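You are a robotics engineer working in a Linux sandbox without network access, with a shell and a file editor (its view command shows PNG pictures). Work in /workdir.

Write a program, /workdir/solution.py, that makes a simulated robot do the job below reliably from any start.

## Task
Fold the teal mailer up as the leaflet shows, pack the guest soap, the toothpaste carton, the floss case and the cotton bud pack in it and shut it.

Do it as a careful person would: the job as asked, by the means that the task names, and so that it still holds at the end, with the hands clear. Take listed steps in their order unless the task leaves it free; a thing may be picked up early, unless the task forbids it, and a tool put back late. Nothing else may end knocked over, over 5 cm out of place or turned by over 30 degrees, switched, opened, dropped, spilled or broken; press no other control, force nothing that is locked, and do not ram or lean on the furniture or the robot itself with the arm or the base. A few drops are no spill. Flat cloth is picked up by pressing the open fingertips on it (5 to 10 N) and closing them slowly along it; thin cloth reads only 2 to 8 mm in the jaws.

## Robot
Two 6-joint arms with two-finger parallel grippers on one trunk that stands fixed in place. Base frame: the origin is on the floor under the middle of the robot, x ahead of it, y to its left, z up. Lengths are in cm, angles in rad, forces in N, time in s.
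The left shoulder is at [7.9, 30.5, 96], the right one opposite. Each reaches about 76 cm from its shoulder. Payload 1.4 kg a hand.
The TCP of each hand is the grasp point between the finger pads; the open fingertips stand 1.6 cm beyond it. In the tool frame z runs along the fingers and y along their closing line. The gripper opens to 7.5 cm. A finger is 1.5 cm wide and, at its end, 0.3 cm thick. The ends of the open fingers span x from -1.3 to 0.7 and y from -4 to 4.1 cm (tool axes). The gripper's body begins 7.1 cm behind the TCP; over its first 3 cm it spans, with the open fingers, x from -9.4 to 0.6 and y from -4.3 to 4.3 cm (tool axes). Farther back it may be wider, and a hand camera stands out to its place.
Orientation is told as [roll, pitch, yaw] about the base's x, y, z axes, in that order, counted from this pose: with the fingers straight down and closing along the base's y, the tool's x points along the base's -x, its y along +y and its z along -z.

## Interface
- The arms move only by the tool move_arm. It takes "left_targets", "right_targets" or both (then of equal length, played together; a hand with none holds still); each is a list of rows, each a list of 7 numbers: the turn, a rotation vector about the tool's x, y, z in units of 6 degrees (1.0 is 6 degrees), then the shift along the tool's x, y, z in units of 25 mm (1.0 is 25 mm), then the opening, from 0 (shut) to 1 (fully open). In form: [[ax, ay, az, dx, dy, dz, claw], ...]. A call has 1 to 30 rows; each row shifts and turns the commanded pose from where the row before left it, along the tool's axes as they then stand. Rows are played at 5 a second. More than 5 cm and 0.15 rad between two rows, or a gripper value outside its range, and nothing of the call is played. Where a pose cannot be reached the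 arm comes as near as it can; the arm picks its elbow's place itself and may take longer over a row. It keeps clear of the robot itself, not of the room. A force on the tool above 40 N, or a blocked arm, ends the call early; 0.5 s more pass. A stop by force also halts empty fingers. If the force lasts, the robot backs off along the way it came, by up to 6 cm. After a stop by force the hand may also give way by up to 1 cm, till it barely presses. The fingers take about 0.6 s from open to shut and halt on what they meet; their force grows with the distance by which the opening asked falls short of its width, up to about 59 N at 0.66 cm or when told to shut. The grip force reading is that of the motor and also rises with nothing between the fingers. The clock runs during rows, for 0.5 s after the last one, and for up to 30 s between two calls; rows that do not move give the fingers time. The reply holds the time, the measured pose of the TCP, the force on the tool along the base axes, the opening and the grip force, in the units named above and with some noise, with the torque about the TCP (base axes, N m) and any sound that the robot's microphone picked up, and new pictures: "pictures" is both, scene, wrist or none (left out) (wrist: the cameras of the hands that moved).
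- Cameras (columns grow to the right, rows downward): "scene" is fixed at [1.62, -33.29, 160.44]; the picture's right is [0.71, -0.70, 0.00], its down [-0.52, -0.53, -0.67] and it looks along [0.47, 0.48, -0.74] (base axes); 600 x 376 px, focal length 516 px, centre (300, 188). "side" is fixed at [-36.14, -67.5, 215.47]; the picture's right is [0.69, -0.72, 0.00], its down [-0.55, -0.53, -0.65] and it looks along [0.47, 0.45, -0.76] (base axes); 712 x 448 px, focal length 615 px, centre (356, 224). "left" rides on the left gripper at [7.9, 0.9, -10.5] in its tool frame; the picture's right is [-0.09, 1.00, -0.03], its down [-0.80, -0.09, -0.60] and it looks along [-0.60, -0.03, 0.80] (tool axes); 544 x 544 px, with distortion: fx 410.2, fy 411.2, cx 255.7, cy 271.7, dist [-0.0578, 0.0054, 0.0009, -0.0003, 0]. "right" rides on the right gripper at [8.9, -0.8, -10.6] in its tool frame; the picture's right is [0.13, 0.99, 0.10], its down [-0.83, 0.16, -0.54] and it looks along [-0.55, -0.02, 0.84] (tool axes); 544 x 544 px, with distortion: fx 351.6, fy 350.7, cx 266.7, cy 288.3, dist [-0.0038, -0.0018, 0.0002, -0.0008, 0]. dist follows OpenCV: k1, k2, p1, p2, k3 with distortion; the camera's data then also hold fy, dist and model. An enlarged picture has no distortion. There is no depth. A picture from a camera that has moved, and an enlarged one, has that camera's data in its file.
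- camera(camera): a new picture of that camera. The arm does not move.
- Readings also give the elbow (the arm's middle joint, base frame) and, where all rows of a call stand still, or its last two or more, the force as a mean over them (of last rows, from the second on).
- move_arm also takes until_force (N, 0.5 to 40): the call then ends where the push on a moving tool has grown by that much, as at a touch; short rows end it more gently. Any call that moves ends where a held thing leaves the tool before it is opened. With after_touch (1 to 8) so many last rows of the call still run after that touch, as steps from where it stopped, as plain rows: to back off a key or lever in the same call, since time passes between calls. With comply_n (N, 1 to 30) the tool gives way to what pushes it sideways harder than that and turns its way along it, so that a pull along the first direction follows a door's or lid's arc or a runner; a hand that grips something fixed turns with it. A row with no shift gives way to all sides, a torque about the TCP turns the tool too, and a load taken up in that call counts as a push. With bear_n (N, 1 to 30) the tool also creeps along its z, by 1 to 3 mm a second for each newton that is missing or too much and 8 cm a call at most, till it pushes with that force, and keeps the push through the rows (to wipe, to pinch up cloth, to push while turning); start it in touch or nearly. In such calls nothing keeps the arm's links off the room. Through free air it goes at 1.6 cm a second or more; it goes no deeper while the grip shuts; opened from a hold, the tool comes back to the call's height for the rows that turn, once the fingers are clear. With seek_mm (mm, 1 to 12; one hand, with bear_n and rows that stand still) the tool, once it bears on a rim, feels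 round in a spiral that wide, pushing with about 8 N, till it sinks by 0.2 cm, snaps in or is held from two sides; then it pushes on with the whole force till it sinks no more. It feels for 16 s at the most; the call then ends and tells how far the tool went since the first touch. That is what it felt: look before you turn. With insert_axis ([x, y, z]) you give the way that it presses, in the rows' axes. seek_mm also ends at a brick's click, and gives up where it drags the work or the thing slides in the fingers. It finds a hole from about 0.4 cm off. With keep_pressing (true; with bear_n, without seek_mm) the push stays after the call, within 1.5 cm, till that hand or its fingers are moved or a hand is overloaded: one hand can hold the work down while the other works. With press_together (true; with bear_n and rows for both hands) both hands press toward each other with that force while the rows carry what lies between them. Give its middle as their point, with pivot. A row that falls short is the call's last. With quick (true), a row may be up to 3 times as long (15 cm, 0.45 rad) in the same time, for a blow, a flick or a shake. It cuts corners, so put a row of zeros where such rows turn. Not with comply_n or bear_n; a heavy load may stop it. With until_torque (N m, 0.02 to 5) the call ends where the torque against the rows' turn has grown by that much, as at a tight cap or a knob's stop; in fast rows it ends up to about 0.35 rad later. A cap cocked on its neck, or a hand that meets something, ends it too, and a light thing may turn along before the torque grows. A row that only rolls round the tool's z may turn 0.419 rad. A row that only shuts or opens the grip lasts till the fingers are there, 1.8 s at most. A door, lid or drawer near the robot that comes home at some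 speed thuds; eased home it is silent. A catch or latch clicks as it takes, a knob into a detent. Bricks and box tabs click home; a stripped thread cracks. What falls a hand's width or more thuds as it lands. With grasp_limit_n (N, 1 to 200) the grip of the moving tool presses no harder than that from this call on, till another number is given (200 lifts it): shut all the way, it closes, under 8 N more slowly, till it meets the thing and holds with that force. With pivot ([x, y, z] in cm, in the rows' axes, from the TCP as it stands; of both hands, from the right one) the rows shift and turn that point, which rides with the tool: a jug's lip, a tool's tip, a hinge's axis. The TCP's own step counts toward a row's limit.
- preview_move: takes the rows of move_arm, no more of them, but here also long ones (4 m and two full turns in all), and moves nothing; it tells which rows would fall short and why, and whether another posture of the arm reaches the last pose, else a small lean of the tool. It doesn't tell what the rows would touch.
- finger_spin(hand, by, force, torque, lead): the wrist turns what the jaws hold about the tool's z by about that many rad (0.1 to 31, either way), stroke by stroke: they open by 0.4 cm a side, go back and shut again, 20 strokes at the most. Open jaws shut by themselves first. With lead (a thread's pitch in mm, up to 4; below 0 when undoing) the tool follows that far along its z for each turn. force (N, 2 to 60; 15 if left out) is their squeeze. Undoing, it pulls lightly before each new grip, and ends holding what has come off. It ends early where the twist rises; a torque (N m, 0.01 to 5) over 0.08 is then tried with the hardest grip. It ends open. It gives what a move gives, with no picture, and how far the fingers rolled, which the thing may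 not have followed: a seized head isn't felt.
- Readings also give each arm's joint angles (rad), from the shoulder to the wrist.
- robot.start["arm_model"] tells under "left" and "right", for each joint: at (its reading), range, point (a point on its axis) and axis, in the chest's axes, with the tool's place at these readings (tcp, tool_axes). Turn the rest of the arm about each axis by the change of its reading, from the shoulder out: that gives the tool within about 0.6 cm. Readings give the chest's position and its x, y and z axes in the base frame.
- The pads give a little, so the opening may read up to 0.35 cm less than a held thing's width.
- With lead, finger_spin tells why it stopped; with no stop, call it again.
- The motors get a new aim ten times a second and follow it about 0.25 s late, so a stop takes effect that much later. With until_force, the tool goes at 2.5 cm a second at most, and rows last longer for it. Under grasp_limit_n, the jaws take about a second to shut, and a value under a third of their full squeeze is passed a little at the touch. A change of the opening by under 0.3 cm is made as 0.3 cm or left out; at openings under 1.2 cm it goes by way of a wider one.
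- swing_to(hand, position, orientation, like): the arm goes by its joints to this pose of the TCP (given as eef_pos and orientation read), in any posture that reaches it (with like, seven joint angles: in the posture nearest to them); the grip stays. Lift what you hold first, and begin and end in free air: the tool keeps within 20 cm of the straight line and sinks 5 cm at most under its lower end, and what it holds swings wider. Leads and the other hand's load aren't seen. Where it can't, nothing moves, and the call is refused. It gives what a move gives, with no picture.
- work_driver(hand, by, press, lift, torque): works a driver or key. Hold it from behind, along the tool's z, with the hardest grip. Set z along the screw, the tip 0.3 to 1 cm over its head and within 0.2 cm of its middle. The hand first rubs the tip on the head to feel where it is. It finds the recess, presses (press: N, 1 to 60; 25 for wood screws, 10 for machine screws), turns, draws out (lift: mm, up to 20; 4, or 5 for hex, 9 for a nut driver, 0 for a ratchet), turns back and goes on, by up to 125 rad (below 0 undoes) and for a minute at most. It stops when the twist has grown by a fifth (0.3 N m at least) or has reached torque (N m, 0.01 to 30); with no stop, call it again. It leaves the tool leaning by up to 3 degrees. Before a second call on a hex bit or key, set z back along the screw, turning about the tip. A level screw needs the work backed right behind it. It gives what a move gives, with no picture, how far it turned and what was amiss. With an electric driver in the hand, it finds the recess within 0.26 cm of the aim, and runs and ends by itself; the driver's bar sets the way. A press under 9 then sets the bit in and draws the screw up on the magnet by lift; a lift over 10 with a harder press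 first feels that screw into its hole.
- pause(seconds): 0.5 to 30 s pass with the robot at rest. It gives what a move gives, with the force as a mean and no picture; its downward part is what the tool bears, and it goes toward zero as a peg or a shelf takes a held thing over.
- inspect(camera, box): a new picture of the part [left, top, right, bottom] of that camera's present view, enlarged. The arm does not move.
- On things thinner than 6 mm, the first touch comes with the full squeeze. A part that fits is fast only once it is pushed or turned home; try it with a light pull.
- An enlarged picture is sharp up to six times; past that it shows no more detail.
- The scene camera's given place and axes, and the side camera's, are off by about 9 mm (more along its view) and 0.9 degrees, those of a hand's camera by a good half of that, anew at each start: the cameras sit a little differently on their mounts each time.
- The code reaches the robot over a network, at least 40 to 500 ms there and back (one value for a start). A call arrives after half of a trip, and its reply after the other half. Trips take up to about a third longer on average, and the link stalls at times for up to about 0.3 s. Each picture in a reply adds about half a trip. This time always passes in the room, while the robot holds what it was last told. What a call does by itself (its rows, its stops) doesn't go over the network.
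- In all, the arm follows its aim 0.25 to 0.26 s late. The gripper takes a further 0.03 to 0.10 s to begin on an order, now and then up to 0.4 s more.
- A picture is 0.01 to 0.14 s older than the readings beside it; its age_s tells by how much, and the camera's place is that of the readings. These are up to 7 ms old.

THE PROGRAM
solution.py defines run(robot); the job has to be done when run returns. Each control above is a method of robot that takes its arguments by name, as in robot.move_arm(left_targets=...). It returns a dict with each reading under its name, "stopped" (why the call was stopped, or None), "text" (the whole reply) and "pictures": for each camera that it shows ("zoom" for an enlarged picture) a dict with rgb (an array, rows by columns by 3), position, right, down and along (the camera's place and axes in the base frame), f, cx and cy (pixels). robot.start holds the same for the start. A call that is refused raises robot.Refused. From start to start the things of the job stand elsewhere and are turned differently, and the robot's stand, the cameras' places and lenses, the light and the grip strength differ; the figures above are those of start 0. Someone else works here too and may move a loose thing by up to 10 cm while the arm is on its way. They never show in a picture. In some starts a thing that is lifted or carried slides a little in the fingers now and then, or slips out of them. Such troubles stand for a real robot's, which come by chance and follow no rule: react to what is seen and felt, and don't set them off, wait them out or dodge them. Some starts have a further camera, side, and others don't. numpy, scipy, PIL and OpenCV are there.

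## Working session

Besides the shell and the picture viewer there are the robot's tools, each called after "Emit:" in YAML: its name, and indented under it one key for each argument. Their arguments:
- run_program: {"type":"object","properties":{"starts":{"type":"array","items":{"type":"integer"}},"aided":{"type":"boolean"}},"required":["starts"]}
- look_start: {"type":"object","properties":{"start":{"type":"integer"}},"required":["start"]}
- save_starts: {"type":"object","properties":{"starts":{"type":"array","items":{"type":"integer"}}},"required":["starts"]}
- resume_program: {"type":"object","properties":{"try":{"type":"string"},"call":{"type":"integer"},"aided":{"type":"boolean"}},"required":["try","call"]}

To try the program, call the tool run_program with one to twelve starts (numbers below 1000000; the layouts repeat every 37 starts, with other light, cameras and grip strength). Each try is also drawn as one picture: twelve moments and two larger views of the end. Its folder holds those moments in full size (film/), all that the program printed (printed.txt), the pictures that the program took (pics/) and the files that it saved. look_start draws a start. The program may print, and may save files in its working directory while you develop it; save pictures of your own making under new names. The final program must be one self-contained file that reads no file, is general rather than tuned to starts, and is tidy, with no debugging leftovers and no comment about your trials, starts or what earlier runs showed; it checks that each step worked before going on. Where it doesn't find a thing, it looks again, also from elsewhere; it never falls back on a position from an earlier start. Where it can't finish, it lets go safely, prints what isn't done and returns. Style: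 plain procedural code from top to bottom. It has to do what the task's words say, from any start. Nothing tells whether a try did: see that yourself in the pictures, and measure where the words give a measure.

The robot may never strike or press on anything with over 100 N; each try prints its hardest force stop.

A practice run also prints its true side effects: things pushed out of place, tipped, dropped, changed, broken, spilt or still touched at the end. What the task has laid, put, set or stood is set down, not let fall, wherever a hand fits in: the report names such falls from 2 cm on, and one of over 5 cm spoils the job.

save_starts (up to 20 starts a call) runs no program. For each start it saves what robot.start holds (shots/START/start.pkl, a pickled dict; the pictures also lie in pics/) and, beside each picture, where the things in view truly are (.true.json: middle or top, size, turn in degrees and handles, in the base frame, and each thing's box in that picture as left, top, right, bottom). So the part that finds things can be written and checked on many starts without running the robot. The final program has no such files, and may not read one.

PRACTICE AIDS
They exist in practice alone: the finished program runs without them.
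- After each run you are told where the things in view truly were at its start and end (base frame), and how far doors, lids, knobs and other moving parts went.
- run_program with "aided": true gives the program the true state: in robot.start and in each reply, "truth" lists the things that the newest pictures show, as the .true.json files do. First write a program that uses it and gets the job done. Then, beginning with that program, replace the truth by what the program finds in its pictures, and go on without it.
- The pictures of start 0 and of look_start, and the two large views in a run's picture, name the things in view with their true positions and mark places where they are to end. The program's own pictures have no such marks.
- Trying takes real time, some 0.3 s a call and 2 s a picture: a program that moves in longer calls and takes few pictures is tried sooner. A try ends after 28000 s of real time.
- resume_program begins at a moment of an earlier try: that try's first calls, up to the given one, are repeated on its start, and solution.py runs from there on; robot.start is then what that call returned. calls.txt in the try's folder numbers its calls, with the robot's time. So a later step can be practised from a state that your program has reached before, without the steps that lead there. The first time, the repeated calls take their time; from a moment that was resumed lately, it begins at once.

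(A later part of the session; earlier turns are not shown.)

```bash
cd /workdir && cat src/40_see* src/50_model* src/55_room*
```

```text
# ---------------------------------------------------------------- cameras

def camera_pose(picture):
    return pose(orthonormal(np.array([picture["right"], picture["down"], picture["along"]]).T), picture["position"])


def project(lens, camera, X):
    c = (np.asarray(X, float) - camera[:3, 3]) @ camera[:3, :3]
    z = np.maximum(c[..., 2], 0.5)
    x, y = c[..., 0] / z, c[..., 1] / z
    if lens.get("dist") is not None:
        k1, k2, p1, p2, k3 = lens["dist"]
        r2 = np.minimum(x * x + y * y, 2.0)
        d = 1 + r2 * (k1 + r2 * (k2 + r2 * k3))
        x, y = x * d + 2 * p1 * x * y + p2 * (r2 + 2 * x * x), y * d + p1 * (r2 + 2 * y * y) + 2 * p2 * x * y
    return np.stack([lens["f"] * x + lens["cx"] - 0.5, lens.get("fy", lens["f"]) * y + lens["cy"] - 0.5], -1)


def hand_hulls(opening):
    """Corner points of the convex pieces of a gripper, in its tool frame."""
    cuts = [(1.6, -0.7, 0.22), (-1.0, -3.1, 0.65), (-3.5, -5.5, 1.55), (-5.3, -9.4, 2.3), (-6.6, -9.4, 2.3)]
    hulls = [[(x, s * (opening / 2 + y), z) for z, back, thick in pair for x in (back, 0.6) for y in (0, thick)]
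             for s in (1, -1) for pair in zip(cuts, cuts[1:])]
    hulls.append([(x, y, z) for x in (-9.4, 0.7) for y in (-4.4, 4.4) for z in (-6.2, -9.5)])
    return [np.array(hull, float) for hull in hulls]


def cover(lens, camera, hulls, grow):
    """Mask of what some convex pieces cover in a picture."""
    mask = np.zeros(lens["rgb"].shape[:2], np.uint8)
    for hull in hulls:
        if ((hull - camera[:3, 3]) @ camera[:3, 2]).max() > 1:
            cv2.fillConvexPoly(mask, cv2.convexHull(np.clip(project(lens, camera, hull), -9999, 9999).astype(np.int32)), 1)
    return cv2.dilate(mask, np.ones((2 * grow + 1, 2 * grow + 1), np.uint8)) > 0


def smooth(rgb, sigma):
    return cv2.GaussianBlur(rgb.astype(np.float32), (0, 0), sigma)


def teal_mask(rgb):
    r, g, b = cv2.split(smooth(rgb, 1.0))
    return (g - r > 0.17 * (g + r) + 2) & (b < 1.35 * g) & (b > 0.6 * g)


def sample(image, uv, outside=0.0):
    return map_coordinates(image, [uv[..., 1], uv[..., 0]], order=1, cval=outside, prefilter=False)


def find_steps(image, uv, normals, reach):
    """Places near uv where the image falls most steeply along the normals, and by how much."""
    t = np.arange(-reach - 1, reach + 1.01, 0.5)
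    values = sample(image, uv[:, None] + t[None, :, None] * normals[:, None], np.nan)
    fall, t = np.nan_to_num(values[:, :-4] - values[:, 4:]), t[2:-2]
    best = np.argmax(fall * (1 - 0.3 * (t / reach) ** 2), 1)
    i, k = np.clip(best, 1, len(t) - 2), np.arange(len(uv))
    a, b, c = fall[k, i - 1], fall[k, i], fall[k, i + 1]
    shift = t[i] + 0.25 * np.clip((a - c) / np.minimum(a - 2 * b + c, -1e-6), -2, 2)
    return uv + shift[:, None] * normals, np.where(best == i, b, 0)


def edge_normals(lens, camera, X, along, outward):
    uv = project(lens, camera, X)
    tangent = project(lens, camera, X + 0.05 * along) - uv
    normals = np.c_[tangent[:, 1], -tangent[:, 0]] / (np.linalg.norm(tangent, axis=1)[:, None] + 1e-9)
    return uv, normals * np.sign(np.sum(normals * (project(lens, camera, X + 0.05 * outward) - uv), 1))[:, None]


def hidden(mask, uv):
    return sample(mask.astype(np.float32), uv, 1.0) > 0.01


# ---------------------------------------------------------------- the mailer
# Its frame lies in the middle of the floor panel: x to its right, y to its back, z up.

HALF = 0.15  # half the board's thickness


def mirrored(points):
    return points + [(-x, y) for x, y in points[::-1]]


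def cut_panels():
    """For each panel: its parent, a point of its crease, the way it extends from there, and its outline when flat."""
    panels = {
        "floor": (None, (0, 0), (0, 1), mirrored([(10.33, -5.9), (10.33, 5.9)])),
        "front": ("floor", (0, -5.9), (0, -1), mirrored([(0.55, -11.05), (0.95, -11.45), (1.1, -12.0), (10.12, -12.0), (10.12, -5.9)])),
        "back": ("floor", (0, 5.9), (0, 1), mirrored([(10.12, 5.9), (10.12, 12.0)])),
        "lid": ("back", (0, 12.0), (0, 1), mirrored([(9.34, 12.0), (9.34, 23.53)])),
        "flap": ("lid", (0, 23.45), (0, 1), mirrored([(8.82, 23.45), (8.82, 26.8), (8.65, 27.64), (8.18, 28.36), (7.46, 28.83), (6.62, 29.0)]))}
    ear = [(9.98, 6.23), (15.17, 6.23), (15.59, 6.64), (15.59, 10.24), (13.1, 11.62), (9.98, 11.85)]
    wing = [(9.2, 12.28), (9.95, 12.38), (11.0, 12.86), (12.0, 13.68), (12.85, 14.65), (13.7, 15.85), (14.49, 17.17), (14.49, 21.0), (9.2, 22.9)]
    for side, s in (("right ", 1), ("left ", -1)):
        for name, parent, crease, outline in (
                ("front ear", "front", 9.98, [(x, -y) for x, y in ear]), ("back ear", "back", 9.98, ear),
                ("outer", "floor", 10.33, [(10.33, -6.04), (16.58, -6.04), (16.58, 6.04), (10.33, 6.04)]),
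                ("rim", side + "outer", 16.42, [(16.42, -5.66), (17.1, -5.64), (17.1, 5.64), (16.42, 5.66)]),
                ("inner", side + "rim", 17.1, [(17.1, -5.64), (23.16, -5.34), (23.16, 5.34), (17.1, 5.64)]),
                ("wing", "lid", 9.2, wing)):
            panels[side + name] = (parent, (s * crease, 0), (s, 0), [(s * x, y) for x, y in outline])
    return {name: SimpleNamespace(parent=parent, crease=np.array([*crease, 0.0]), way=np.array([*way, 0.0]), outline=np.array(outline, float))
            for name, (parent, crease, way, outline) in panels.items()}


PANELS = cut_panels()


def panel_poses(box, angles):
    """For each panel, the pose that takes its flat coordinates to the base frame."""
    poses = {}
    for name, panel in PANELS.items():
        R = turn(cross(panel.way, UP), angles.get(name, 0.0))
        poses[name] = poses[panel.parent] @ pose(R, panel.crease - R @ panel.crease) if panel.parent else box
    return poses


def border(outline, gap=0.5):
    """Points along an outline, with the outward direction at each."""
    sign = np.sign(np.sum(outline[:, 0] * np.roll(outline[:, 1], -1) - outline[:, 1] * np.roll(outline[:, 0], -1)))
    points, normals = [], []
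    for a, b in zip(outline, np.roll(outline, -1, 0)):
        count = max(1, int(np.linalg.norm(b - a) / gap))
        points += [(*(a + (i + 0.5) / count * (b - a)), 0.0) for i in range(count)]
        normals += [sign * unit([b[1] - a[1], a[0] - b[0], 0])] * count
    return np.array(points), np.array(normals)


def within(outline, point):
    return cv2.pointPolygonTest(outline.astype(np.float32), (float(point[0]), float(point[1])), False) >= 0


def is_tab(point):
    return abs(point[0]) > 23 and abs(abs(point[1]) - 3.1) < 1.4


def blank_border():
    points, normals = map(np.concatenate, zip(*[border(panel.outline) for panel in PANELS.values()]))
    free = np.array([not any(within(panel.outline, p) for panel in PANELS.values()) for p in points + 0.6 * normals])
    tab = np.array([is_tab(p) for p in points])
    return points[free & ~tab] + HALF * UP, normals[free & ~tab]


BLANK, BLANK_OUT = blank_border()


# ---------------------------------------------------------------- keeping clear

FINGER_CUTS = [(1.6, -0.7, 0.22), (-1.0, -3.1, 0.65), (-3.5, -5.5, 1.55), (-5.3, -9.4, 2.3)]  # z, back edge, thickness
BODY_BALLS = np.array([(x, y, -8.0, 1.5) for x in (-8.1, -4.4, -0.7) for y in (-3.1, 0, 3.1)] + [(-4.4, 0, z, 3.1) for z in (-11, -14, -17)]
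                      + [(x, 0, -12.6, 0.8) for x in (0, 2, 4, 6)] + [(9.0, 0, -11.8, 2.0)])
WRIST_BALLS = np.array([(3.5, 0, 0, 3.2), (7.0, 0, 0, 3.5), (6.5, 0, -2.5, 2.9), (0.5, 1.2, -5.5, 3.6), (0.5, -1.2, -5.5, 3.6)])
ROOMY = (3, 3, 2, 0, 2)  # gaps that a hand in free air keeps


def finger_balls():
    z = np.array([1.45, 0.7, -0.2, -1.2, -2.4, -3.7, -5.2])
    back, thick = (np.interp(-z, [-cut[0] for cut in FINGER_CUTS], [cut[i] for cut in FINGER_CUTS]) for i in (1, 2))
    return np.array([(x, t / 2, h, t / 2) for h, b, t in zip(z, back, thick)
                     for x in np.linspace(b + t / 2, 0.55 - t / 2, 2 + int(-b / 2))])


FINGER_BALLS = finger_balls()


def arm_balls(hand, q, opening, ideal=False):
    """Balls (x, y, z, radius) that fill an arm; those of the fingers come first."""
    arm = S.arm[hand]
    error = 0 * arm.error if ideal else arm.error
    T, axes, points = chain(arm, q + error[6:12])
    finger = FINGER_BALLS + (0, 3.75 * opening, 0, 0)
    gripper = np.vstack([finger, finger * (1, -1, 1, 1), BODY_BALLS])
    wrist, out = apply(T, (-4.4, 0, -16.6)), axes[4] * arm.side
    down = unit(wrist - points[3] - out * (out @ (wrist - points[3])))
    links = [(*(a + t * (b - a)), 3.8) for a, b in ((points[3], points[2]), (points[2], points[1])) for t in np.linspace(0, 1, 6)]
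    balls = np.vstack([np.c_[apply(T, gripper[:, :3]), gripper[:, 3]],
                       np.c_[WRIST_BALLS[:, :3] @ np.array([out, cross(down, out), down]) + wrist, WRIST_BALLS[:, 3]], links])
    balls[:, :3] = apply(mount(arm, error), balls[:, :3])
    return balls


def panel_gaps(balls, poses):
    """For each panel, how far the nearest of some balls is from it."""
    gaps = {}
    for name, T in poses.items():
        p, outline = (balls[:, :3] - T[:3, 3]) @ T[:3, :3], PANELS[name].outline
        beside = np.maximum(0, np.maximum(outline.min(0) - p[:, :2], p[:, :2] - outline.max(0)))
        gaps[name] = (np.sqrt((beside ** 2).sum(1) + p[:, 2] ** 2) - balls[:, 3]).min() - HALF
    return gaps


def ball_gap(a, b):
    return (np.linalg.norm(a[:, None, :3] - b[None, :, :3], axis=2) - a[:, None, 3] - b[None, :, 3]).min()


def other(hand):
    return HANDS[hand == "left"]


def standing_balls(hand):
    """The balls of an arm where it is, and where it is aimed."""
    if hand not in S.balls:
        S.balls[hand] = np.vstack([arm_balls(hand, q, S.arm[hand].grip) for q in (motor_angles(hand), S.arm[hand].aim_joints)])
    return S.balls[hand]


def body_gap(hand, q, opening):
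    """How far the robot takes an arm to be from the plate that the arms stand on, and from the arms' feet."""
    x, y, z, radius = arm_balls(hand, q, opening, ideal=True)[:-6].T
    plate = np.array([x - 16.4, np.abs(y) - 43, z - 85.8])
    foot = np.sqrt((x - 6) ** 2 + (np.abs(y) - 30.5) ** 2 + np.maximum(z - 101, 0) ** 2) - 6.5
    return (np.minimum(np.linalg.norm(np.maximum(plate, 0), axis=0) + np.minimum(plate.max(0), 0), foot) - radius).min()


def gaps(hand, q, opening):
    """How far an arm is from the mailer, the other arm, the things on the table, the leaflet and the robot's body."""
    balls = arm_balls(hand, q, opening)
    near = balls[:-6]
    return np.array([min(panel_gaps(near, panel_poses(S.box, S.angles)).values()),
                     ball_gap(balls, standing_balls(other(hand))),
                     (near[:, 2] - near[:, 3]).min() - S.table - 2.5,
                     (np.maximum(62 - near[:, 0], near[:, 2] - S.table - 34) - near[:, 3]).min(),
                     body_gap(hand, q, opening)])


def free_way(hand, begin, end, opening, need):
    count = 2 + int(np.abs((end - begin) * (45, 45, 35, 25, 20, 13)).max() / 2.5)
    return all((gaps(hand, begin + (end - begin) * t, opening) >= need).all()
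               for t in sorted(np.linspace(0, 1, count + 1)[1:-1], key=lambda t: abs(t - 0.5)))


def travel(hand, goal, grip=None, rest=0):
    """Move a hand to motor angles on a way that is clear of everything."""
    arm, rng = S.arm[hand], np.random.default_rng(0)
    begin, opening = arm.aim_joints, arm.grip if grip is None else grip
    wide = max(opening, arm.grip)
    need = np.minimum((2, 4, 2, 2, 2.5), np.minimum(gaps(hand, begin, wide), gaps(hand, goal, wide)) - 0.3)
    ways = [[goal]]
    for spread in np.repeat([0.15, 0.3, 0.5], 40):
        lifted = [np.clip(q + rng.normal((-0.4 * spread, -spread, 0, 0, 0, 0), spread), *(arm.limits + (0.05, -0.05)).T) for q in (begin, goal)]
        ways += [[(lifted[0] + lifted[1]) / 2, goal], lifted + [goal]]
    for way in ways:
        if all(q[2] > 0.45 and (gaps(hand, q, wide) >= need).all() for q in way[:-1]) and all(
                free_way(hand, a, b, wide, need) for a, b in zip([begin] + way, way)):
            track = [q for a, b in zip([begin] + way, way) for q in joint_track(arm, a, b)] + [goal] * rest
            play({hand: [(q, opening) for q in track]})
            return
    raise Failed(f"there is no clear way for the {hand} arm")


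def fits(hand, target, opening=1.0, need=(-9, 3.0, -9, -99, 1.2)):
    """Whether an arm reaches a pose and keeps some gaps there."""
    q, room = posture(hand, target)
    return room > 0.04 and (gaps(hand, q, opening) >= need).all()


def reach(hand, target, grip=None, back=5.0):
    """Bring a hand to a pose; it comes the last centimetres along its fingers."""
    before = target @ pose(p=(0, 0, -back))
    if not fits(hand, before, S.arm[hand].grip if grip is None else grip, (-0.5, 0.5, -9, -99, 0)):
        raise Failed(f"the {hand} hand cannot get to {np.round(target[:3, 3], 1)}")
    travel(hand, posture(hand, before)[0], grip, rest=2 * (back == 0))
    if back:
        go(hand, target, pace=1.5)


def withdraw(hand, back=5.0, grip=None):
    """Draw a hand back along its fingers, as far as the arm allows."""
    arm, T = S.arm[hand], where(hand)
    while back > 0 and solve(arm, T @ pose(p=(0, 0, -back)), arm.aim_joints)[1] < 0:
        back -= 1
    go(hand, T @ pose(p=(0, 0, -max(back, 0))), pace=1.5, grip=grip)


def let_go(hand, opening=0.4, back=6.0):
    go(hand, where(hand))
    set_grip(hand, opening, grasp_limit_n=200)
    withdraw(hand, back)


def park_joints(hand):
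    side = S.arm[hand].side
    return posture(hand, tool((13, 50 * side, 93), 75 * side))[0]


def park(*hands):
    for hand in hands:
        if np.abs(park_joints(hand) - S.arm[hand].aim_joints).max() > 0.1:
            travel(hand, park_joints(hand))
```

```bash
cd /workdir && cat src/60_calib* src/62_views*
```

```text
# ---------------------------------------------------------------- the flat blank as a calibration target

ROUGH_HEIGHT = 74.0


def shift_scores(image, inside, outside, shifts):
    return (sample(image, inside[None] + shifts[:, None]) - sample(image, outside[None] + shifts[:, None])).sum(1)


def fit_blank(picture, camera, blocked, search):
    """Pose of a camera in the flat blank's frame, refined from a guess that may be some pixels off, and its covariance."""
    r, g, _ = cv2.split(smooth(picture["rgb"], 0.7))
    teal, along = teal_mask(picture["rgb"]), np.cross(UP, BLANK_OUT)
    if (teal & ~blocked).sum() < 800:
        return None
    level = np.median((g - r)[teal])
    if search:
        vote = cv2.GaussianBlur(np.where(blocked, 0, np.where(teal, 1, -1)).astype(np.float32), (0, 0), 2)
        shifts = np.array([(a, b) for a in range(-search, search + 1, 4) for b in range(-search, search + 1, 4)])
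        guesses = []
        for roll in (-6, -3, 0, 3, 6):
            rolled = camera @ pose(turn(UP, roll))
            uv, n = edge_normals(picture, rolled, BLANK[::2], along[::2], BLANK_OUT[::2])
            scores = shift_scores(vote, uv - 7 * n, uv + 7 * n, shifts)
            du, dv = shifts[scores.argmax()] / picture["f"]
            guesses.append((scores.max(), rolled @ pose(rot([dv, -du, 0]))))
        camera = max(guesses, key=lambda guess: guess[0])[1]
    guess, prior = camera, np.diag([0.3] * 3 + [120.0] * 3)
    for reach in (16, 12, 8, 6, 4, 3, 3):
        uv, n = edge_normals(picture, camera, BLANK, along, BLANK_OUT)
        found, fall = find_steps(g - r, uv, n, reach)
        seen = ~hidden(blocked, found) & (apply(inv(camera), BLANK)[:, 2] > 3)
        k = seen & (fall > 0.2 * level)
        if k.sum() < 40:
            return None
        for _ in range(3):
            miss = np.sum((project(picture, camera, BLANK[k]) - found[k]) * n[k], 1)
            J = np.array([np.sum((project(picture, camera @ nudge(e), BLANK[k]) - found[k]) * n[k], 1) - miss
                          for e in np.eye(6) * 1e-4]).T / 1e-4
            weight = 1 / (1 + (5 * miss / reach) ** 2)
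            information = J.T @ (J * weight[:, None]) + prior
            camera = camera @ nudge(-np.linalg.solve(information, J.T @ (weight * miss) + prior @ offset(inv(guess) @ camera)))
    good = (np.abs(miss) < 0.8).sum()
    if good < 40 or good < 0.55 * seen.sum():
        return None
    return camera, 0.5 * np.linalg.inv(information), good


def top_view(picture, camera, image, height, corner, size, cell):
    """An image of a camera as it lies on a level plane; x runs along the rows, y along the columns."""
    x, y = np.meshgrid(corner[0] + cell * np.arange(size[0]), corner[1] + cell * np.arange(size[1]), indexing="ij")
    uv = project(picture, camera, np.stack([x, y, np.full_like(x, height)], -1)).astype(np.float32)
    return cv2.remap(image, uv[..., 0], uv[..., 1], cv2.INTER_LINEAR)


def search_blank(picture, camera, blocked):
    """Rough pose of the flat blank in a picture."""
    cell, corner, half, height = 0.6, np.array([-20.0, -85.0]), 56, S.table + HALF
    vote = top_view(picture, camera, np.float32(np.where(teal_mask(picture["rgb"]), 1, -0.6) * ~blocked), height, corner, (230, 284), cell)
    best = -np.inf, None
    for yaw in range(0, 360, 3):
        shape = np.zeros((2 * half + 1, 2 * half + 1), np.uint8)
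        for panel in PANELS.values():
            cv2.fillPoly(shape, [np.round((panel.outline @ turn(UP, yaw)[:2, :2].T)[:, ::-1] / cell + half).astype(np.int32)], 1)
        halo = cv2.dilate(shape, np.ones((9, 9), np.uint8))
        scores = cv2.matchTemplate(vote, 2.0 * shape.astype(np.float32) - halo, cv2.TM_CCORR)
        if scores.max() > best[0]:
            x, y = corner + cell * (np.array(np.unravel_index(scores.argmax(), scores.shape)) + half)
            best = scores.max(), upright(x, y, height, yaw)
    return best[1]


def finger_edges():
    """Points on the open fingertips' outline as the hand's camera sees it, with the edges' directions."""
    points, along, outward = [], [], []
    for s in (1, -1):
        corners = np.array([(0.55, s * 4.39, -1.0), (0.55, s * 3.97, 1.6), (0.55, s * 3.75, 1.6), (-0.7, s * 3.75, 1.6), (-3.1, s * 3.75, -1.0)])
        for a, b, out, places in zip(corners, corners[1:], ((0, s, 0), (1, 0, 1), (0, -s, 0), (0, -s, 0)),
                                     (np.linspace(0.3, 0.92, 8), np.linspace(0.25, 0.65, 5), np.linspace(0.25, 0.85, 5), np.linspace(0.1, 0.6, 4))):
            points += [a + t * (b - a) for t in places]
            along += [unit(b - a)] * len(places)
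            outward += [unit(out)] * len(places)
    return np.array(points), np.array(along), np.array(outward)


def find_fingertips(arm, pictures):
    """Match the open fingertips' outline, which stays dark in all of a hand's pictures."""
    gray = smooth(np.max([p["rgb"].max(2) for p in pictures], 0), 0.6)
    points, along, outward = finger_edges()
    uv, normals = edge_normals(pictures[0], arm.seat, points, along, outward)
    shifts = np.array([(a, b) for a in range(-45, 46) for b in range(-45, 46)], float)
    dark = -np.log(np.minimum(gray, 2.2 * np.median(sample(gray, uv + (0, 70) - 12 * normals))) + 5)
    found, fall = np.zeros_like(uv), np.zeros(len(uv))
    for finger in (points[:, 1] > 0, points[:, 1] < 0):
        u, n = uv[finger], normals[finger]
        shift = shifts[shift_scores(dark, u - 2 * n, u + 2 * n, shifts).argmax()]
        found[finger], fall[finger] = find_steps(-gray, u + shift, n, 3)
    arm.tips = points[fall > 4], found[fall > 4], normals[fall > 4]


def arm_misfit(arm, error, places):
    """How badly a set of errors explains what the hand's camera saw."""
    seat = arm.seat @ nudge(error[16:])
    misfit = [(error - ERROR_MEAN) / ERROR_SPREAD]
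    for view in arm.views:
        predicted = inv(places[view.place]) @ true_pose(arm, view.joints, error, view.load) @ seat
        misfit.append(view.weight @ offset(inv(view.camera) @ predicted))
    if arm.tips is not None:
        points, found, normals = arm.tips
        misfit.append(np.sum((project(arm.lens, seat, points) - found) * normals, 1))
    return np.concatenate(misfit)


def calibrate():
    """Fit both arms' errors, the table's height and each place at which the blank was seen."""
    count, size = len(S.places), len(ERROR_MEAN)
    before = np.array([(T[0, 3], T[1, 3], yaw_of(T)) for T in S.places])

    def unpack(x):
        return [upright(a, b, x[-1], yaw) for a, b, yaw in x[2 * size:-1].reshape(count, 3)]

    def misfit(x):
        places = unpack(x)
        return np.concatenate([arm_misfit(S.arm[hand], x[i * size:(i + 1) * size], places) for i, hand in enumerate(HANDS)]
                              + [(x[2 * size:-1] - before.ravel()) / 5, [(x[-1] - ROUGH_HEIGHT) / 1.0]])

    x = np.concatenate([S.arm[hand].error for hand in HANDS] + [before.ravel(), [S.places[-1][2, 3]]])
    scale = np.concatenate([ERROR_SPREAD, ERROR_SPREAD, np.ones(3 * count + 1)])
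    for robust in (False, True):
        x = least_squares(misfit, x, x_scale=scale, loss="soft_l1" if robust else "linear", f_scale=2.0, max_nfev=5).x
    for i, hand in enumerate(HANDS):
        S.arm[hand].error = x[i * size:(i + 1) * size]
    S.places = unpack(x)
    S.box, S.table = S.places[-1], x[-1] - HALF
    for fixed in S.fixed.values():
        if fixed.in_blank is not None:
            fixed.pose = S.places[fixed.place] @ fixed.in_blank


def hand_camera(hand):
    arm = S.arm[hand]
    return where(hand) @ arm.seat @ nudge(arm.error[16:])


def shoot(name):
    return call("camera", camera=name)["pictures"][name]


def view_blank(hand, search):
    """Take a picture of the flat blank with a hand's camera and keep what it tells of the arm."""
    arm, picture = S.arm[hand], shoot(hand)
    blocked = cover(picture, arm.seat, hand_hulls(width(hand)), 16)
    fit = fit_blank(picture, inv(S.places[-1]) @ hand_camera(hand), blocked, search)
    if fit is not None:
        joints = motor_angles(hand)
        covariance = fit[1] + np.diag([0.06 ** 2] * 3 + [math.radians(0.12) ** 2] * 3)
        arm.views.append(SimpleNamespace(camera=fit[0], weight=np.linalg.cholesky(np.linalg.inv(covariance)).T,
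                                         joints=joints, load=gravity_load(arm, joints), place=len(S.places) - 1))
    return picture


def vantage(hand, target, distance, facing=0.0, lean=None):
    """A tool pose from which the hand's camera has a place in the clear part of its picture."""
    radius, bearing = from_shoulder(hand, target)
    lean = np.interp(radius, (25, 70), (-10, 30)) if lean is None else lean
    R = tool(target, bearing + facing, lean, bearing)[:3, :3]
    return placed(R, target - distance * (R @ unit([-0.35, 0, 0.94])), S.arm[hand].seat[:3, 3])


def find_blank():
    """Find the flat blank from above the table's middle and in the fixed cameras."""
    for x, y in ((45, 8), (45, 28), (60, 15)):
        found = []
        for name in (*HANDS, *S.fixed):
            if name in HANDS:
                swing({name: posture(name, vantage(name, np.array([x, y * S.arm[name].side, S.table]), 48, lean=12))[0]}, {name: 1.0}, rest=2)
            picture, camera = shoot(name), camera_of(name)[1]
            blocked = robot_mask(name, picture, camera)
            guess = search_blank(picture, camera, blocked)
            fit = fit_blank(picture, inv(guess) @ camera, blocked, 12 * (name in HANDS))
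            if fit is not None:
                found.append((fit[2] * (1 if name in HANDS else 2), guess))
            if name in HANDS:
                swing({name: park_joints(name)})
        if found and max(count for count, _ in found) > 150:
            S.box = max(found, key=lambda f: f[0])[1]
            return
    raise Failed("the flat mailer is not to be seen")


def view_blank_fixed(name):
    """Learn from the flat blank how a fixed camera truly stands."""
    fixed, picture = S.fixed[name], shoot(name)
    fit = fit_blank(picture, inv(S.box) @ fixed.pose, robot_mask(name, picture, fixed.pose), 36)
    if fit is not None:
        fixed.pose = S.box @ fit[0]
        view = take_view(name, apply(S.box, (0, 6, 0)), 27)
        closer = fit_blank(view.lens, inv(S.box) @ view.camera, view.blocked > 0, 0)
        fixed.in_blank, fixed.place = fit[0] if closer is None else closer[0] @ inv(view.camera) @ fixed.pose, len(S.places) - 1


def viewing_postures(hand, count, rng):
    """Varied postures from which a hand's camera sees much of the blank."""
    arm, centre, candidates = S.arm[hand], apply(S.box, (0, 6, 0)), []
    bearing = from_shoulder(hand, centre)[1]
    border_points = apply(S.box, BLANK[::4])
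    for _ in range(1500):
        R = tool((0, 0, 0), bearing + rng.uniform(-95, 95), rng.uniform(0, 50), bearing + rng.uniform(-110, 110))[:3, :3]
        eye = centre + np.r_[rng.uniform(-9, 9, 2), 0] - rng.uniform(26, 46) * (R @ unit([-0.35, 0, 0.94]))
        T = pose(R, eye - R @ arm.seat[:3, 3])
        uv = project(arm.lens, T @ arm.seat, border_points)
        visible = np.mean((uv.min(1) > 10) & (uv[:, 0] < 534) & (uv[:, 1] < 290))
        if T[2, 3] > centre[2] + 11 and 22 < T[0, 3] < 50 and T[1, 3] * arm.side > -12 and visible > 0.5 and fits(hand, T, 1.0, ROOMY):
            candidates.append(posture(hand, T)[0])
            if len(candidates) >= 8 * count:
                break
    chosen = []
    while candidates and len(chosen) < count:
        known = chosen + [view.joints for view in arm.views] or [arm.aim_joints]
        chosen.append(candidates.pop(int(np.argmax([min(np.linalg.norm((q - k) * (2, 1, 1, 1, 1, 0.6)) for k in known) for q in candidates]))))
    ordered = [arm.aim_joints]
    while chosen:
        ordered.append(chosen.pop(int(np.argmin([np.abs(q - ordered[-1]).max() for q in chosen]))))
    return ordered[1:]


def survey(count):
    """Look at the flat blank from several postures of each arm, and calibrate the arms and cameras on it."""
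    S.places.append(S.box)
    rng = np.random.default_rng(len(S.places))
    for hand in HANDS:
        arm, pictures = S.arm[hand], []
        for q in viewing_postures(hand, count, rng):
            with suppress(Failed):
                travel(hand, q, 1.0, rest=2)
                pictures.append(view_blank(hand, 24 if arm.tips is not None else 72))
        if arm.tips is None and pictures:
            find_fingertips(arm, pictures)
        park(hand)
    for name in S.fixed:
        view_blank_fixed(name)
    calibrate()


def begin(robot):
    start = robot.start
    S.robot, S.reply, S.balls, S.held, S.pin, S.clicks = robot, start, {}, None, None, 0
    S.arm = {hand: new_arm(start, hand) for hand in HANDS}
    for hand, arm in S.arm.items():
        arm.lens = start["pictures"][hand]
        arm.seat = inv(arm.aim) @ camera_pose(arm.lens)
    S.fixed = {name: SimpleNamespace(picture=picture, pose=camera_pose(picture), stated=camera_pose(picture), in_blank=None)
               for name, picture in start["pictures"].items() if name not in HANDS}
    S.places, S.table, S.table_tone, S.things = [], ROUGH_HEIGHT, {}, {}
    S.box, S.angles, S.loose, S.latched = None, dict.fromkeys(PANELS, 0.0), set(), set()
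    swing({hand: park_joints(hand) for hand in HANDS}, dict.fromkeys(HANDS, 1.0))


# ---------------------------------------------------------------- views

def camera_of(name):
    """Lens and true pose of a camera."""
    return (S.arm[name].lens, hand_camera(name)) if name in HANDS else (S.fixed[name].picture, S.fixed[name].pose)


def usable_cameras():
    return [*HANDS, *[name for name, fixed in S.fixed.items() if fixed.in_blank is not None]]


def robot_mask(name, lens, camera):
    """Mask of what the arms hide from a camera."""
    mask = cover(lens, camera, [apply(where(hand), hull) for hand in HANDS for hull in hand_hulls(width(hand))], 7).astype(np.uint8)
    for hand in set(HANDS) - {name}:
        balls = arm_balls(hand, motor_angles(hand), 0)[2 * len(FINGER_BALLS):]
        for uv, depth, radius in zip(project(lens, camera, balls[:, :3]), apply(inv(camera), balls[:, :3])[:, 2], balls[:, 3]):
            if depth > radius + 2:
                cv2.circle(mask, (int(uv[0]), int(uv[1])), int(lens["f"] * (1.15 * radius + 0.3) / depth), 1, -1)
    return mask > 0


def make_view(name, picture, camera):
    """A picture with its camera's true pose, and its colours as they differ from the table's."""
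    r, g, b = cv2.split(smooth(picture["rgb"], 0.8) + 4)
    view = SimpleNamespace(name=name, lens=picture, camera=camera, blocked=robot_mask(name, picture, camera).astype(np.float32))
    colours = np.log(r / g), np.log(b / g), np.log(g)
    spots = np.array([(x, y, S.table) for x in range(35, 63) for y in range(-45, 46)], float)
    uv = project(picture, camera, spots[apply(inv(camera), spots)[:, 2] > 5])
    tones = np.array([sample(image, uv) for image in colours]).T[sample(view.blocked, uv, 1.0) == 0]
    tones = tones[(tones[:, 0] > -0.15) & (tones[:, 2] > 3.9)]
    if len(tones) > 40:
        S.table_tone[name] = np.median(tones, 0)
    view.red, view.blue, view.light = (image - np.float32(level) for image, level in zip(colours, S.table_tone.get(name, (0.04, -0.17, 4.8))))
    view.teal = np.clip(np.minimum((-view.red - 0.12) / 0.35, (0.62 - view.blue) / 0.2), 0, 1)
    return view


def take_view(name, centre=None, size=22.0):
    """A new view; that of a fixed camera is enlarged to some centimetres around a centre."""
    lens, camera = camera_of(name)
    if name in HANDS or centre is None:
        return make_view(name, shoot(name), camera)
    full = np.array(lens["rgb"].shape[1::-1])
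    half = np.minimum(lens["f"] * size / np.linalg.norm(centre - camera[:3, 3]) * np.array([1.2, 0.9]), full / 2)
    middle = np.clip(project(lens, camera, centre), half, full - half)
    picture = call("inspect", camera=name, box=[int(v) for v in (*(middle - half), *(middle + half))])["pictures"]["zoom"]
    return make_view(name, picture, camera @ inv(S.fixed[name].stated) @ camera_pose(picture))
```

```bash
cd /workdir && cat src/64_track* src/66_things*
```

```text
# ---------------------------------------------------------------- seeing how the mailer stands and is folded

def descendants(name):
    return [name] + [d for child, panel in PANELS.items() if panel.parent == name for d in descendants(child)]


def panel_edges():
    """Points on all cut edges and creases, and a raster of the flat blank that tells each place's panel."""
    rows, raster = [], np.full((480, 430), 255, np.uint8)
    for k, (name, panel) in enumerate(PANELS.items()):
        cv2.fillPoly(raster, [np.round((panel.outline + (24, 13)) * 10).astype(np.int32)[:, ::-1]], k)
        for p, n in zip(*border(panel.outline)):
            if not is_tab(p) and not any(o.parent == name and within(o.outline, p + 0.4 * n) for o in PANELS.values()):
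                rows.append((p, n, k, panel.parent is not None and n @ panel.way < -0.99))
    points, out, panel, crease = map(np.array, zip(*rows))
    moves = {name: np.isin(panel, [list(PANELS).index(d) for d in descendants(name)]) for name in PANELS}
    return SimpleNamespace(points=points, out=out, panel=panel, crease=crease, moves=moves, raster=raster)


EDGES = panel_edges()


def edges_in(view, box, angles, chosen=EDGES.moves["floor"]):
    """Those of some edge points that a view should show: their places, pixels, outward normals and weights."""
    poses, eye = np.array(list(panel_poses(box, angles).values())), view.camera[:3, 3]
    bent = np.abs([angles[name] for name in PANELS])[EDGES.panel] > 35
    index = np.flatnonzero(chosen & (bent | ~EDGES.crease))
    T = poses[EDGES.panel[index]]
    X = np.einsum("nij,nj->ni", T[:, :3, :3], EDGES.points[index]) + T[:, :3, 3]
    out = np.einsum("nij,nj->ni", T[:, :3, :3], EDGES.out[index])
    facing = np.sum((eye - X) * T[:, :3, 2], 1) / np.linalg.norm(eye - X, axis=1)
    X = X + HALF * np.sign(facing)[:, None] * (T[:, :3, 2] - EDGES.crease[index, None] * out)
    near, far = ((Y - poses[:, None, :3, 3]) @ poses[:, :3, :3] for Y in (X - 0.1 * out, eye))
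    share = near[..., 2:] / (near[..., 2:] - far[..., 2:] + 1e-9)
    cell = np.clip((near + share * (far - near))[..., :2] * 10 + (240, 130), 0, (479, 429)).astype(int)
    covered = ((share[..., 0] > 0) & (share[..., 0] < 1) & (EDGES.raster[cell[..., 0], cell[..., 1]] == np.arange(len(poses))[:, None])).any(0)
    uv, normals = edge_normals(view.lens, view.camera, X, np.cross(T[:, :3, 2], out), out)
    k = ~covered & (np.abs(facing) > 0.08) & ((X - eye) @ view.camera[:3, 2] > 4) & (sample(view.blocked, uv, 1.0) == 0)
    weight = np.minimum(1, np.abs(facing) / 0.3) * np.where(EDGES.crease[index], 0.5, 1)
    return SimpleNamespace(index=index[k], places=X[k], uv=uv[k], normals=normals[k], weight=weight[k])


def edge_evidence(view, edges, reach):
    """For each edge point, how far outward the best end of a teal face lies within some pixels, and how clear it is."""
    t = np.arange(-reach - 2.5, reach + 2.6)
    uv = edges.uv[:, None] + t[None, :, None] * edges.normals[:, None]
    teal, light, free = sample(view.teal, uv), sample(view.light, uv), sample(view.blocked, uv, 1.0) == 0
    steps = (np.maximum(0, teal[:, :-3] - teal[:, 3:]) / 0.3 + np.abs(light[:, :-3] - light[:, 3:]) / 0.2) * teal[:, :-3] * free[:, 3:]
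    t, k = t[:-3] + 1.5, np.arange(len(uv))
    i = 1 + np.argmax((steps * (1 - 0.45 * (t / reach) ** 2))[:, 1:-1], 1)
    a, b, c = steps[k, i - 1], steps[k, i], steps[k, i + 1]
    return t[i] + np.clip(0.5 * (a - c) / np.minimum(a - 2 * b + c, -1e-6), -1, 1), np.tanh(b * b), teal[:, 0] + ~free[:, 0]


def agreement(views, box, angles, chosen, reach):
    """How well some edges agree with the views, and how many of their points these show."""
    score = count = 0.0
    for view in views:
        edges = edges_in(view, box, angles, chosen)
        shift, clear, teal = edge_evidence(view, edges, reach)
        score += edges.weight @ (clear * (1 - 0.5 * (shift / reach) ** 2) - 0.3 - 0.7 * (teal < 0.3))
        count += edges.weight.sum()
    return score, count


def panel_hulls(box):
    return [apply(T, np.pad(PANELS[name].outline, ((0, 0), (0, 1)))) for name, T in panel_poses(box, S.angles).items()]


def search_place(views, distance, degrees):
    """The pose within some distance and turn at which the mailer's silhouette fits the teal in the views best."""
    steps = np.arange(-distance, distance + 0.1, 1.0)
    shifts, best = np.array([(a, b, 0) for a in steps for b in steps]), (-np.inf, None)
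    votes = [cv2.GaussianBlur((2 * view.teal - 1) * (1 - view.blocked), (0, 0), 4) for view in views]
    for yaw in np.linspace(-degrees, degrees, 1 + 2 * math.ceil(degrees / 4)):
        box, scores = S.box @ pose(turn(UP, yaw)), -0.2 * np.linalg.norm(shifts, axis=1)
        hulls = panel_hulls(box)
        for view, vote in zip(views, votes):
            edges = edges_in(SimpleNamespace(lens=view.lens, camera=view.camera, blocked=0 * vote), box, S.angles)
            k = np.flatnonzero(~hidden(cover(view.lens, view.camera, hulls, 0), edges.uv + 10 * edges.normals))[::2]
            uv = project(view.lens, view.camera, edges.places[k] + shifts[:, None])
            scores = scores + (sample(vote, uv - 8 * edges.normals[k]) - sample(vote, uv + 8 * edges.normals[k])).sum(1)
        best = max(best, (scores.max(), shifted(box, shifts[scores.argmax()])), key=lambda b: b[0])
    return best[1]


def search_angle(views, box, angles, name, spread):
    """The angle of a hinge that the views agree with best, given how far it may be from the expected one."""
    chosen = EDGES.moves[name] & ~EDGES.moves["lid"] if name == "back" else EDGES.moves[name]
    step = 3 if name == "lid" or "outer" in name else 5
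    trials = [a for a in S.angles[name] + step * np.arange(-60, 61) if -45 < a < 175 and abs(a - S.angles[name]) <= 2.5 * spread]
    return max(trials, key=lambda a: agreement(views, box, angles | {name: a}, chosen, 6)[0] - 4 * abs((a - S.angles[name]) / spread) ** 1.5)


def refine(views, box, angles, spreads, reaches):
    """Fit the mailer's pose, its hinges and small corrections of the cameras to the edges in the views."""
    names = list(PANELS)[1:]
    prior = np.concatenate([[2.0, 2.0, 6.0], [spreads[name] for name in names]] + [view.doubt for view in views]) ** -2.0
    total = np.zeros(len(prior))
    for reach in reaches:
        information, pull, poses = np.diag(prior), -prior * total, panel_poses(box, angles)
        for v, view in enumerate(views):
            edges = edges_in(view, box, angles)
            shift, clear, _ = edge_evidence(view, edges, reach)
            X, J = edges.places, np.zeros((len(shift), len(prior)))
            slope = np.array([np.sum((project(view.lens, view.camera, X + d) - edges.uv) * edges.normals, 1) for d in 0.01 * np.eye(3)]).T / 0.01
            J[:, :2], J[:, 2] = slope[:, :2], np.radians(np.cross(X - box[:3, 3], slope)[:, 2])
            for j, name in enumerate(names):
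                centre, axis = apply(poses[name], PANELS[name].crease), poses[name][:3, :3] @ cross(PANELS[name].way, UP)
                J[:, 3 + j] = np.radians(np.cross(X - centre, slope) @ axis) * EDGES.moves[name][edges.index]
            J[:, 19 + 6 * v:25 + 6 * v] = -np.c_[slope, np.cross(X - view.camera[:3, 3], slope)]
            weight = 0.1 * edges.weight * clear / (1 + (2.5 * shift / reach) ** 2)
            information, pull = information + J.T @ (J * weight[:, None]), pull + J.T @ (weight * shift)
        step = np.linalg.solve(information, pull)
        total += step
        box = upright(box[0, 3] + step[0], box[1, 3] + step[1], box[2, 3], yaw_of(box) + step[2])
        angles = angles | {name: angles[name] + d for name, d in zip(names, step[3:])}
        for view, d in zip(views, step[19:].reshape(-1, 6)):
            view.camera = pose(rot(d[3:]) @ view.camera[:3, :3], view.camera[:3, 3] + d[:3])
    return box, angles


def fit_mailer(views, box, folded):
    """The pose and the angles found from a guess of the pose, and how well they agree with the views."""
    views = [SimpleNamespace(**vars(view)) for view in views]
    spreads = {name: 40.0 if name in folded else 8.0 if name in S.loose else 0.7 for name in PANELS}
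    angles = dict(S.angles)
    for reaches in ((12, 9, 6), (6, 4, 3, 3)):
        for name in PANELS:
            if spreads[name] > 1:
                angles[name] = search_angle(views, box, angles, name, spreads[name])
        box, angles = refine(views, box, angles, spreads, reaches)
    score, count = agreement(views, box, angles, EDGES.moves["floor"], 3)
    return score / (count + 20), box, angles


def interpret(views, folded, moved):
    fits = [fit_mailer(views, search_place(views, moved, 3 * moved) if moved else S.box, folded)]
    if fits[0][0] < 0.3:
        fits.append(fit_mailer(views, search_place(views, 12, 40), folded))
    return max(fits, key=lambda fit: fit[0])


def sight(name, wanted):
    """How much a camera would see of the mailer, above all of some panels."""
    lens, camera = camera_of(name)
    edges = edges_in(SimpleNamespace(lens=lens, camera=camera, blocked=robot_mask(name, lens, camera).astype(np.float32)), S.box, S.angles)
    return 0.1 * edges.weight.sum() + sum(min(30, edges.weight @ EDGES.moves[panel][edges.index]) for panel in wanted)


def mailer_view(name, margin=0.0):
    """A view of the mailer, with how far its camera may be from where it is reckoned to be."""
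    corners = np.vstack(panel_hulls(S.box))
    centre = (corners.min(0) + corners.max(0)) / 2
    view = take_view(name, centre, np.linalg.norm(corners - centre, axis=1).max() + 2 + margin)
    view.doubt = np.repeat([0.12, 0.005] if name in HANDS else [0.3, 0.002], 3)
    return view


def is_pinning(hand):
    return S.pin is not None and S.pin.hand == hand


def stand_over(hand, target, distance):
    """Bring a free hand to where its camera sees a place; tell whether there was such a pose."""
    for facing, lean in ((0, None), (0, 20), (30, 15), (-30, 15), (0, 40), (70, 0), (-70, 0)):
        T = vantage(hand, target, distance, facing * S.arm[hand].side, lean)
        if fits(hand, T, 1.0, ROOMY):
            travel(hand, posture(hand, T)[0], rest=2)
            return True
    return False


def look(folded=None, moved=0, by=()):
    """See how the mailer stands and is folded. folded holds the expected angles of the hinges last worked on,
    moved tells how far it may have slid, and the hands named in by go to where they see it well."""
    folded = folded or {}
    S.angles |= folded
    S.loose |= set(folded)
    wanted = list(folded) or ["floor"]
    centre = np.mean([hull.mean(0) for name, hull in zip(PANELS, panel_hulls(S.box)) if name in ("floor", "back", *wanted[:2])], 0)
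    by = [hand for hand in by if stand_over(hand, centre, 40)]
    sights = {name: sight(name, wanted) + 25 * (name in by) for name in usable_cameras() if not is_pinning(name)}
    order = sorted(sights, key=sights.get, reverse=True)
    views = [mailer_view(name, moved) for name in order[:3] if sights[name] >= 0.4 * sights[order[0]]]
    fit = interpret(views, folded, moved)
    for hand in HANDS:
        if fit[0] < 0.25 and hand not in by and not is_pinning(hand) and not S.held and stand_over(hand, centre, 45):
            views.append(mailer_view(hand))
            fit = interpret(views, folded, moved)
    if fit[0] < 0.15:
        raise Failed("the mailer is not seen as it should be")
    S.box, S.angles = fit[1:]


# ---------------------------------------------------------------- seeing the things and the free table

THINGS = {"guest soap": (6.6, 4.4, 2.0), "cotton bud pack": (7.8, 3.6, 1.8),
          "toothpaste carton": (9.6, 2.6, 2.0), "floss case": (4.2, 4.2, 1.7)}
MAP_CORNER, MAP_SIZE, MAP_CELL = np.array([10.0, -70.0]), (160, 280), 0.5
MAP_X, MAP_Y = MAP_CORNER[:, None, None] + MAP_CELL * np.indices(MAP_SIZE)


def mapped(view, image, height=0.0):
    return top_view(view.lens, view.camera, image, S.table + height, MAP_CORNER, MAP_SIZE, MAP_CELL)


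def on_map(image, places):
    return sample(image, ((places[..., :2] - MAP_CORNER) / MAP_CELL)[..., ::-1])


def footprints(hulls):
    mask = np.zeros(MAP_SIZE, np.uint8)
    for hull in hulls:
        cv2.fillConvexPoly(mask, cv2.convexHull(np.round((hull[:, 1::-1] - MAP_CORNER[::-1]) / MAP_CELL).astype(np.int32)), 1)
    return mask > 0


def depth_within(mask):
    return MAP_CELL * cv2.distanceTransform(mask.astype(np.uint8), cv2.DIST_L2, 5)


def corners_of(name, T, grow=0.0):
    """A thing's corners, the upper ones first; its frame lies in the middle of its underside."""
    length, breadth, height = THINGS[name]
    return apply(T, [(a * (length / 2 + grow), b * (breadth / 2 + grow), z) for z in (height, 0) for a in (1, -1) for b in (1, -1)])


def likeness(view, name):
    """How much each pixel has a thing's colour, from -1 to 1."""
    red, blue = view.red, view.blue
    if name == "guest soap":
        like = np.minimum((red - 0.11) / 0.07, (blue - 0.09) / 0.07)
    elif name == "toothpaste carton":
        like = np.minimum((blue - 0.36 + 0.1 * red) / 0.1, (-red - 0.08) / 0.1)
    elif name == "cotton bud pack":
        like = np.minimum((-blue - 0.34) / 0.15, (0.4 - red) / 0.1)
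    else:
        like = np.minimum(np.minimum((blue - red - 0.1) / 0.12, 0.7) + np.clip((view.light - 0.1) / 0.3, -0.9, 0.7), (0.16 - np.abs(red + 0.08)) / 0.05)
    return np.clip(like, -1, 1) * (1 - view.blocked)


def colour_sum(view, image, corners):
    """Sum of an image over what a convex body covers, and that area."""
    uv = project(view.lens, view.camera, corners)
    hull = cv2.convexHull(np.float32(uv))
    low, high = (np.clip(v, 0, image.shape[::-1]).astype(int) for v in (uv.min(0) - 1, uv.max(0) + 2))
    if (high <= low).any() or apply(inv(view.camera), corners)[:, 2].min() < 3:
        return 0.0, max(1.0, cv2.contourArea(hull))
    mask = np.zeros((high - low)[::-1], np.uint8)
    cv2.fillConvexPoly(mask, np.round((hull - low) * 16).astype(np.int32), 1, shift=4)
    return (image[low[1]:high[1], low[0]:high[0]] * mask).sum(), max(mask.sum(), cv2.contourArea(hull))


def fit_thing(views, likes, name, place, height):
    """The pose near a place at which a thing covers its colour best, and how sure that is."""
    count = 4 if name == "floss case" else 8  # only the top of the white case stands out

    def share(view, image, x):
        return np.divide(*colour_sum(view, image, corners_of(name, upright(x[0], x[1], height, x[2]))[:count]))

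    seen = [(view, like, view.lens["f"] / np.linalg.norm(view.camera[:3, 3] - (*place, height)))
            for view, like in zip(views, likes) if share(view, 1 - view.blocked, (*place, 0)) > 0.3]
    seen = sorted(seen, key=lambda s: -s[2])[:3]

    def score(x):
        return sum(weight * share(view, like, x) for view, like, weight in seen)

    best = np.array([*place, 0.0])
    for step in (0.8, 0.4, 0.2, 0.1, 0.05):
        turns = range(-80, 91, 10) if step > 0.3 else (-20 * step, 20 * step)
        for _ in range(12):
            moves = [(0, 0, 0)] + [step * heading(best[2] + a) for a in (0, 90, 180, 270)] + [(0, 0, a) for a in turns]
            move = max(moves, key=lambda m: score(best + m))
            best = best + move
            if not any(move):
                break
    T, sure, total = upright(*best[:2], height, best[2]), score(best), 1e-6
    for view, like, weight in seen:
        wide, close = (colour_sum(view, np.maximum(like, 0), corners_of(name, T, grow)) for grow in (2.2, 0.8))
        sure -= 2 * weight * (wide[0] - close[0]) / (wide[1] - close[1] + 1)
        total += weight * max(0.5, share(view, 1 - view.blocked, best))
    return sure / total, T


def spot_thing(views, name, area, height=0.0):
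    """The pose of a thing within an area of the map, or None."""
    likes = [likeness(view, name) for view in views]
    votes = sum(mapped(view, like, height + 1.5) for view, like in zip(views, likes)) / (0.3 + sum(mapped(view, 1 - view.blocked, height + 1.5) for view in views))
    peaks = (cv2.GaussianBlur(votes, (0, 0), 2) - 1.5 * cv2.GaussianBlur(np.maximum(votes, 0), (0, 0), 8) + 0.5) * area
    fitted = []
    while len(fitted) < 4 and peaks.max() > 0.2:
        place = np.array([MAP_X.flat[peaks.argmax()], MAP_Y.flat[peaks.argmax()]])
        fitted.append(fit_thing(views, likes, name, place, S.table + height))
        peaks[around(place, 5)] = 0
    sure, T = max(fitted, key=lambda fit: fit[0], default=(0, None))
    return T if sure > 0.25 else None


def around(place, radius):
    return np.hypot(MAP_X - place[0], MAP_Y - place[1]) < radius


def map_table(views):
    """Mark where the table's top is, as far as nothing foreign stands on it."""
    votes = sum(mapped(view, np.float32(np.where((np.hypot(view.red, view.blue) < 0.085) & (view.light > -0.7), 1, -0.5) * (1 - view.blocked))) for view in views)
    bare = cv2.morphologyEx(np.uint8(cv2.GaussianBlur(votes, (0, 0), 1) > 0.1), cv2.MORPH_OPEN, np.ones((7, 7), np.uint8))
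    middle = (np.abs(MAP_X - 46) < 10) & (np.abs(MAP_Y) < 40)
    blank = (depth_within(~footprints(panel_hulls(S.box))) < 1.5) & (MAP_X > 33)
    top = cv2.morphologyEx(np.uint8(bare | middle | blank), cv2.MORPH_CLOSE, np.ones((23, 23), np.uint8))
    labels = cv2.connectedComponents(top)[1]
    S.top = labels == labels[middle][0]


def find_things(names):
    """Look over the whole table for some things, if need be again from elsewhere."""
    for distance, places in ((44, ((30, 34), (48, 46), (62, 18))), (32, ((28, 44), (30, 22), (44, 52), (62, 44), (46, 26), (68, 10)))):
        views = [take_view(name) for name in usable_cameras()[2:]]
        for hand in HANDS:
            set_grip(hand, 1.0)
            views += [take_view(hand) for x, y in places if stand_over(hand, np.array([x, y * S.arm[hand].side, S.table]), distance)]
            park(hand)
        if not S.things:
            map_table(views)
        found = {name: spot_thing(views, name, (depth_within(~S.top) < 6) & (MAP_X < 80)) for name in names}
        S.things |= {name: T for name, T in found.items() if T is not None}
        names = [name for name, T in found.items() if T is None]
        if not names:
            return
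    raise Failed(f"the {names[0]} is not to be seen")
```

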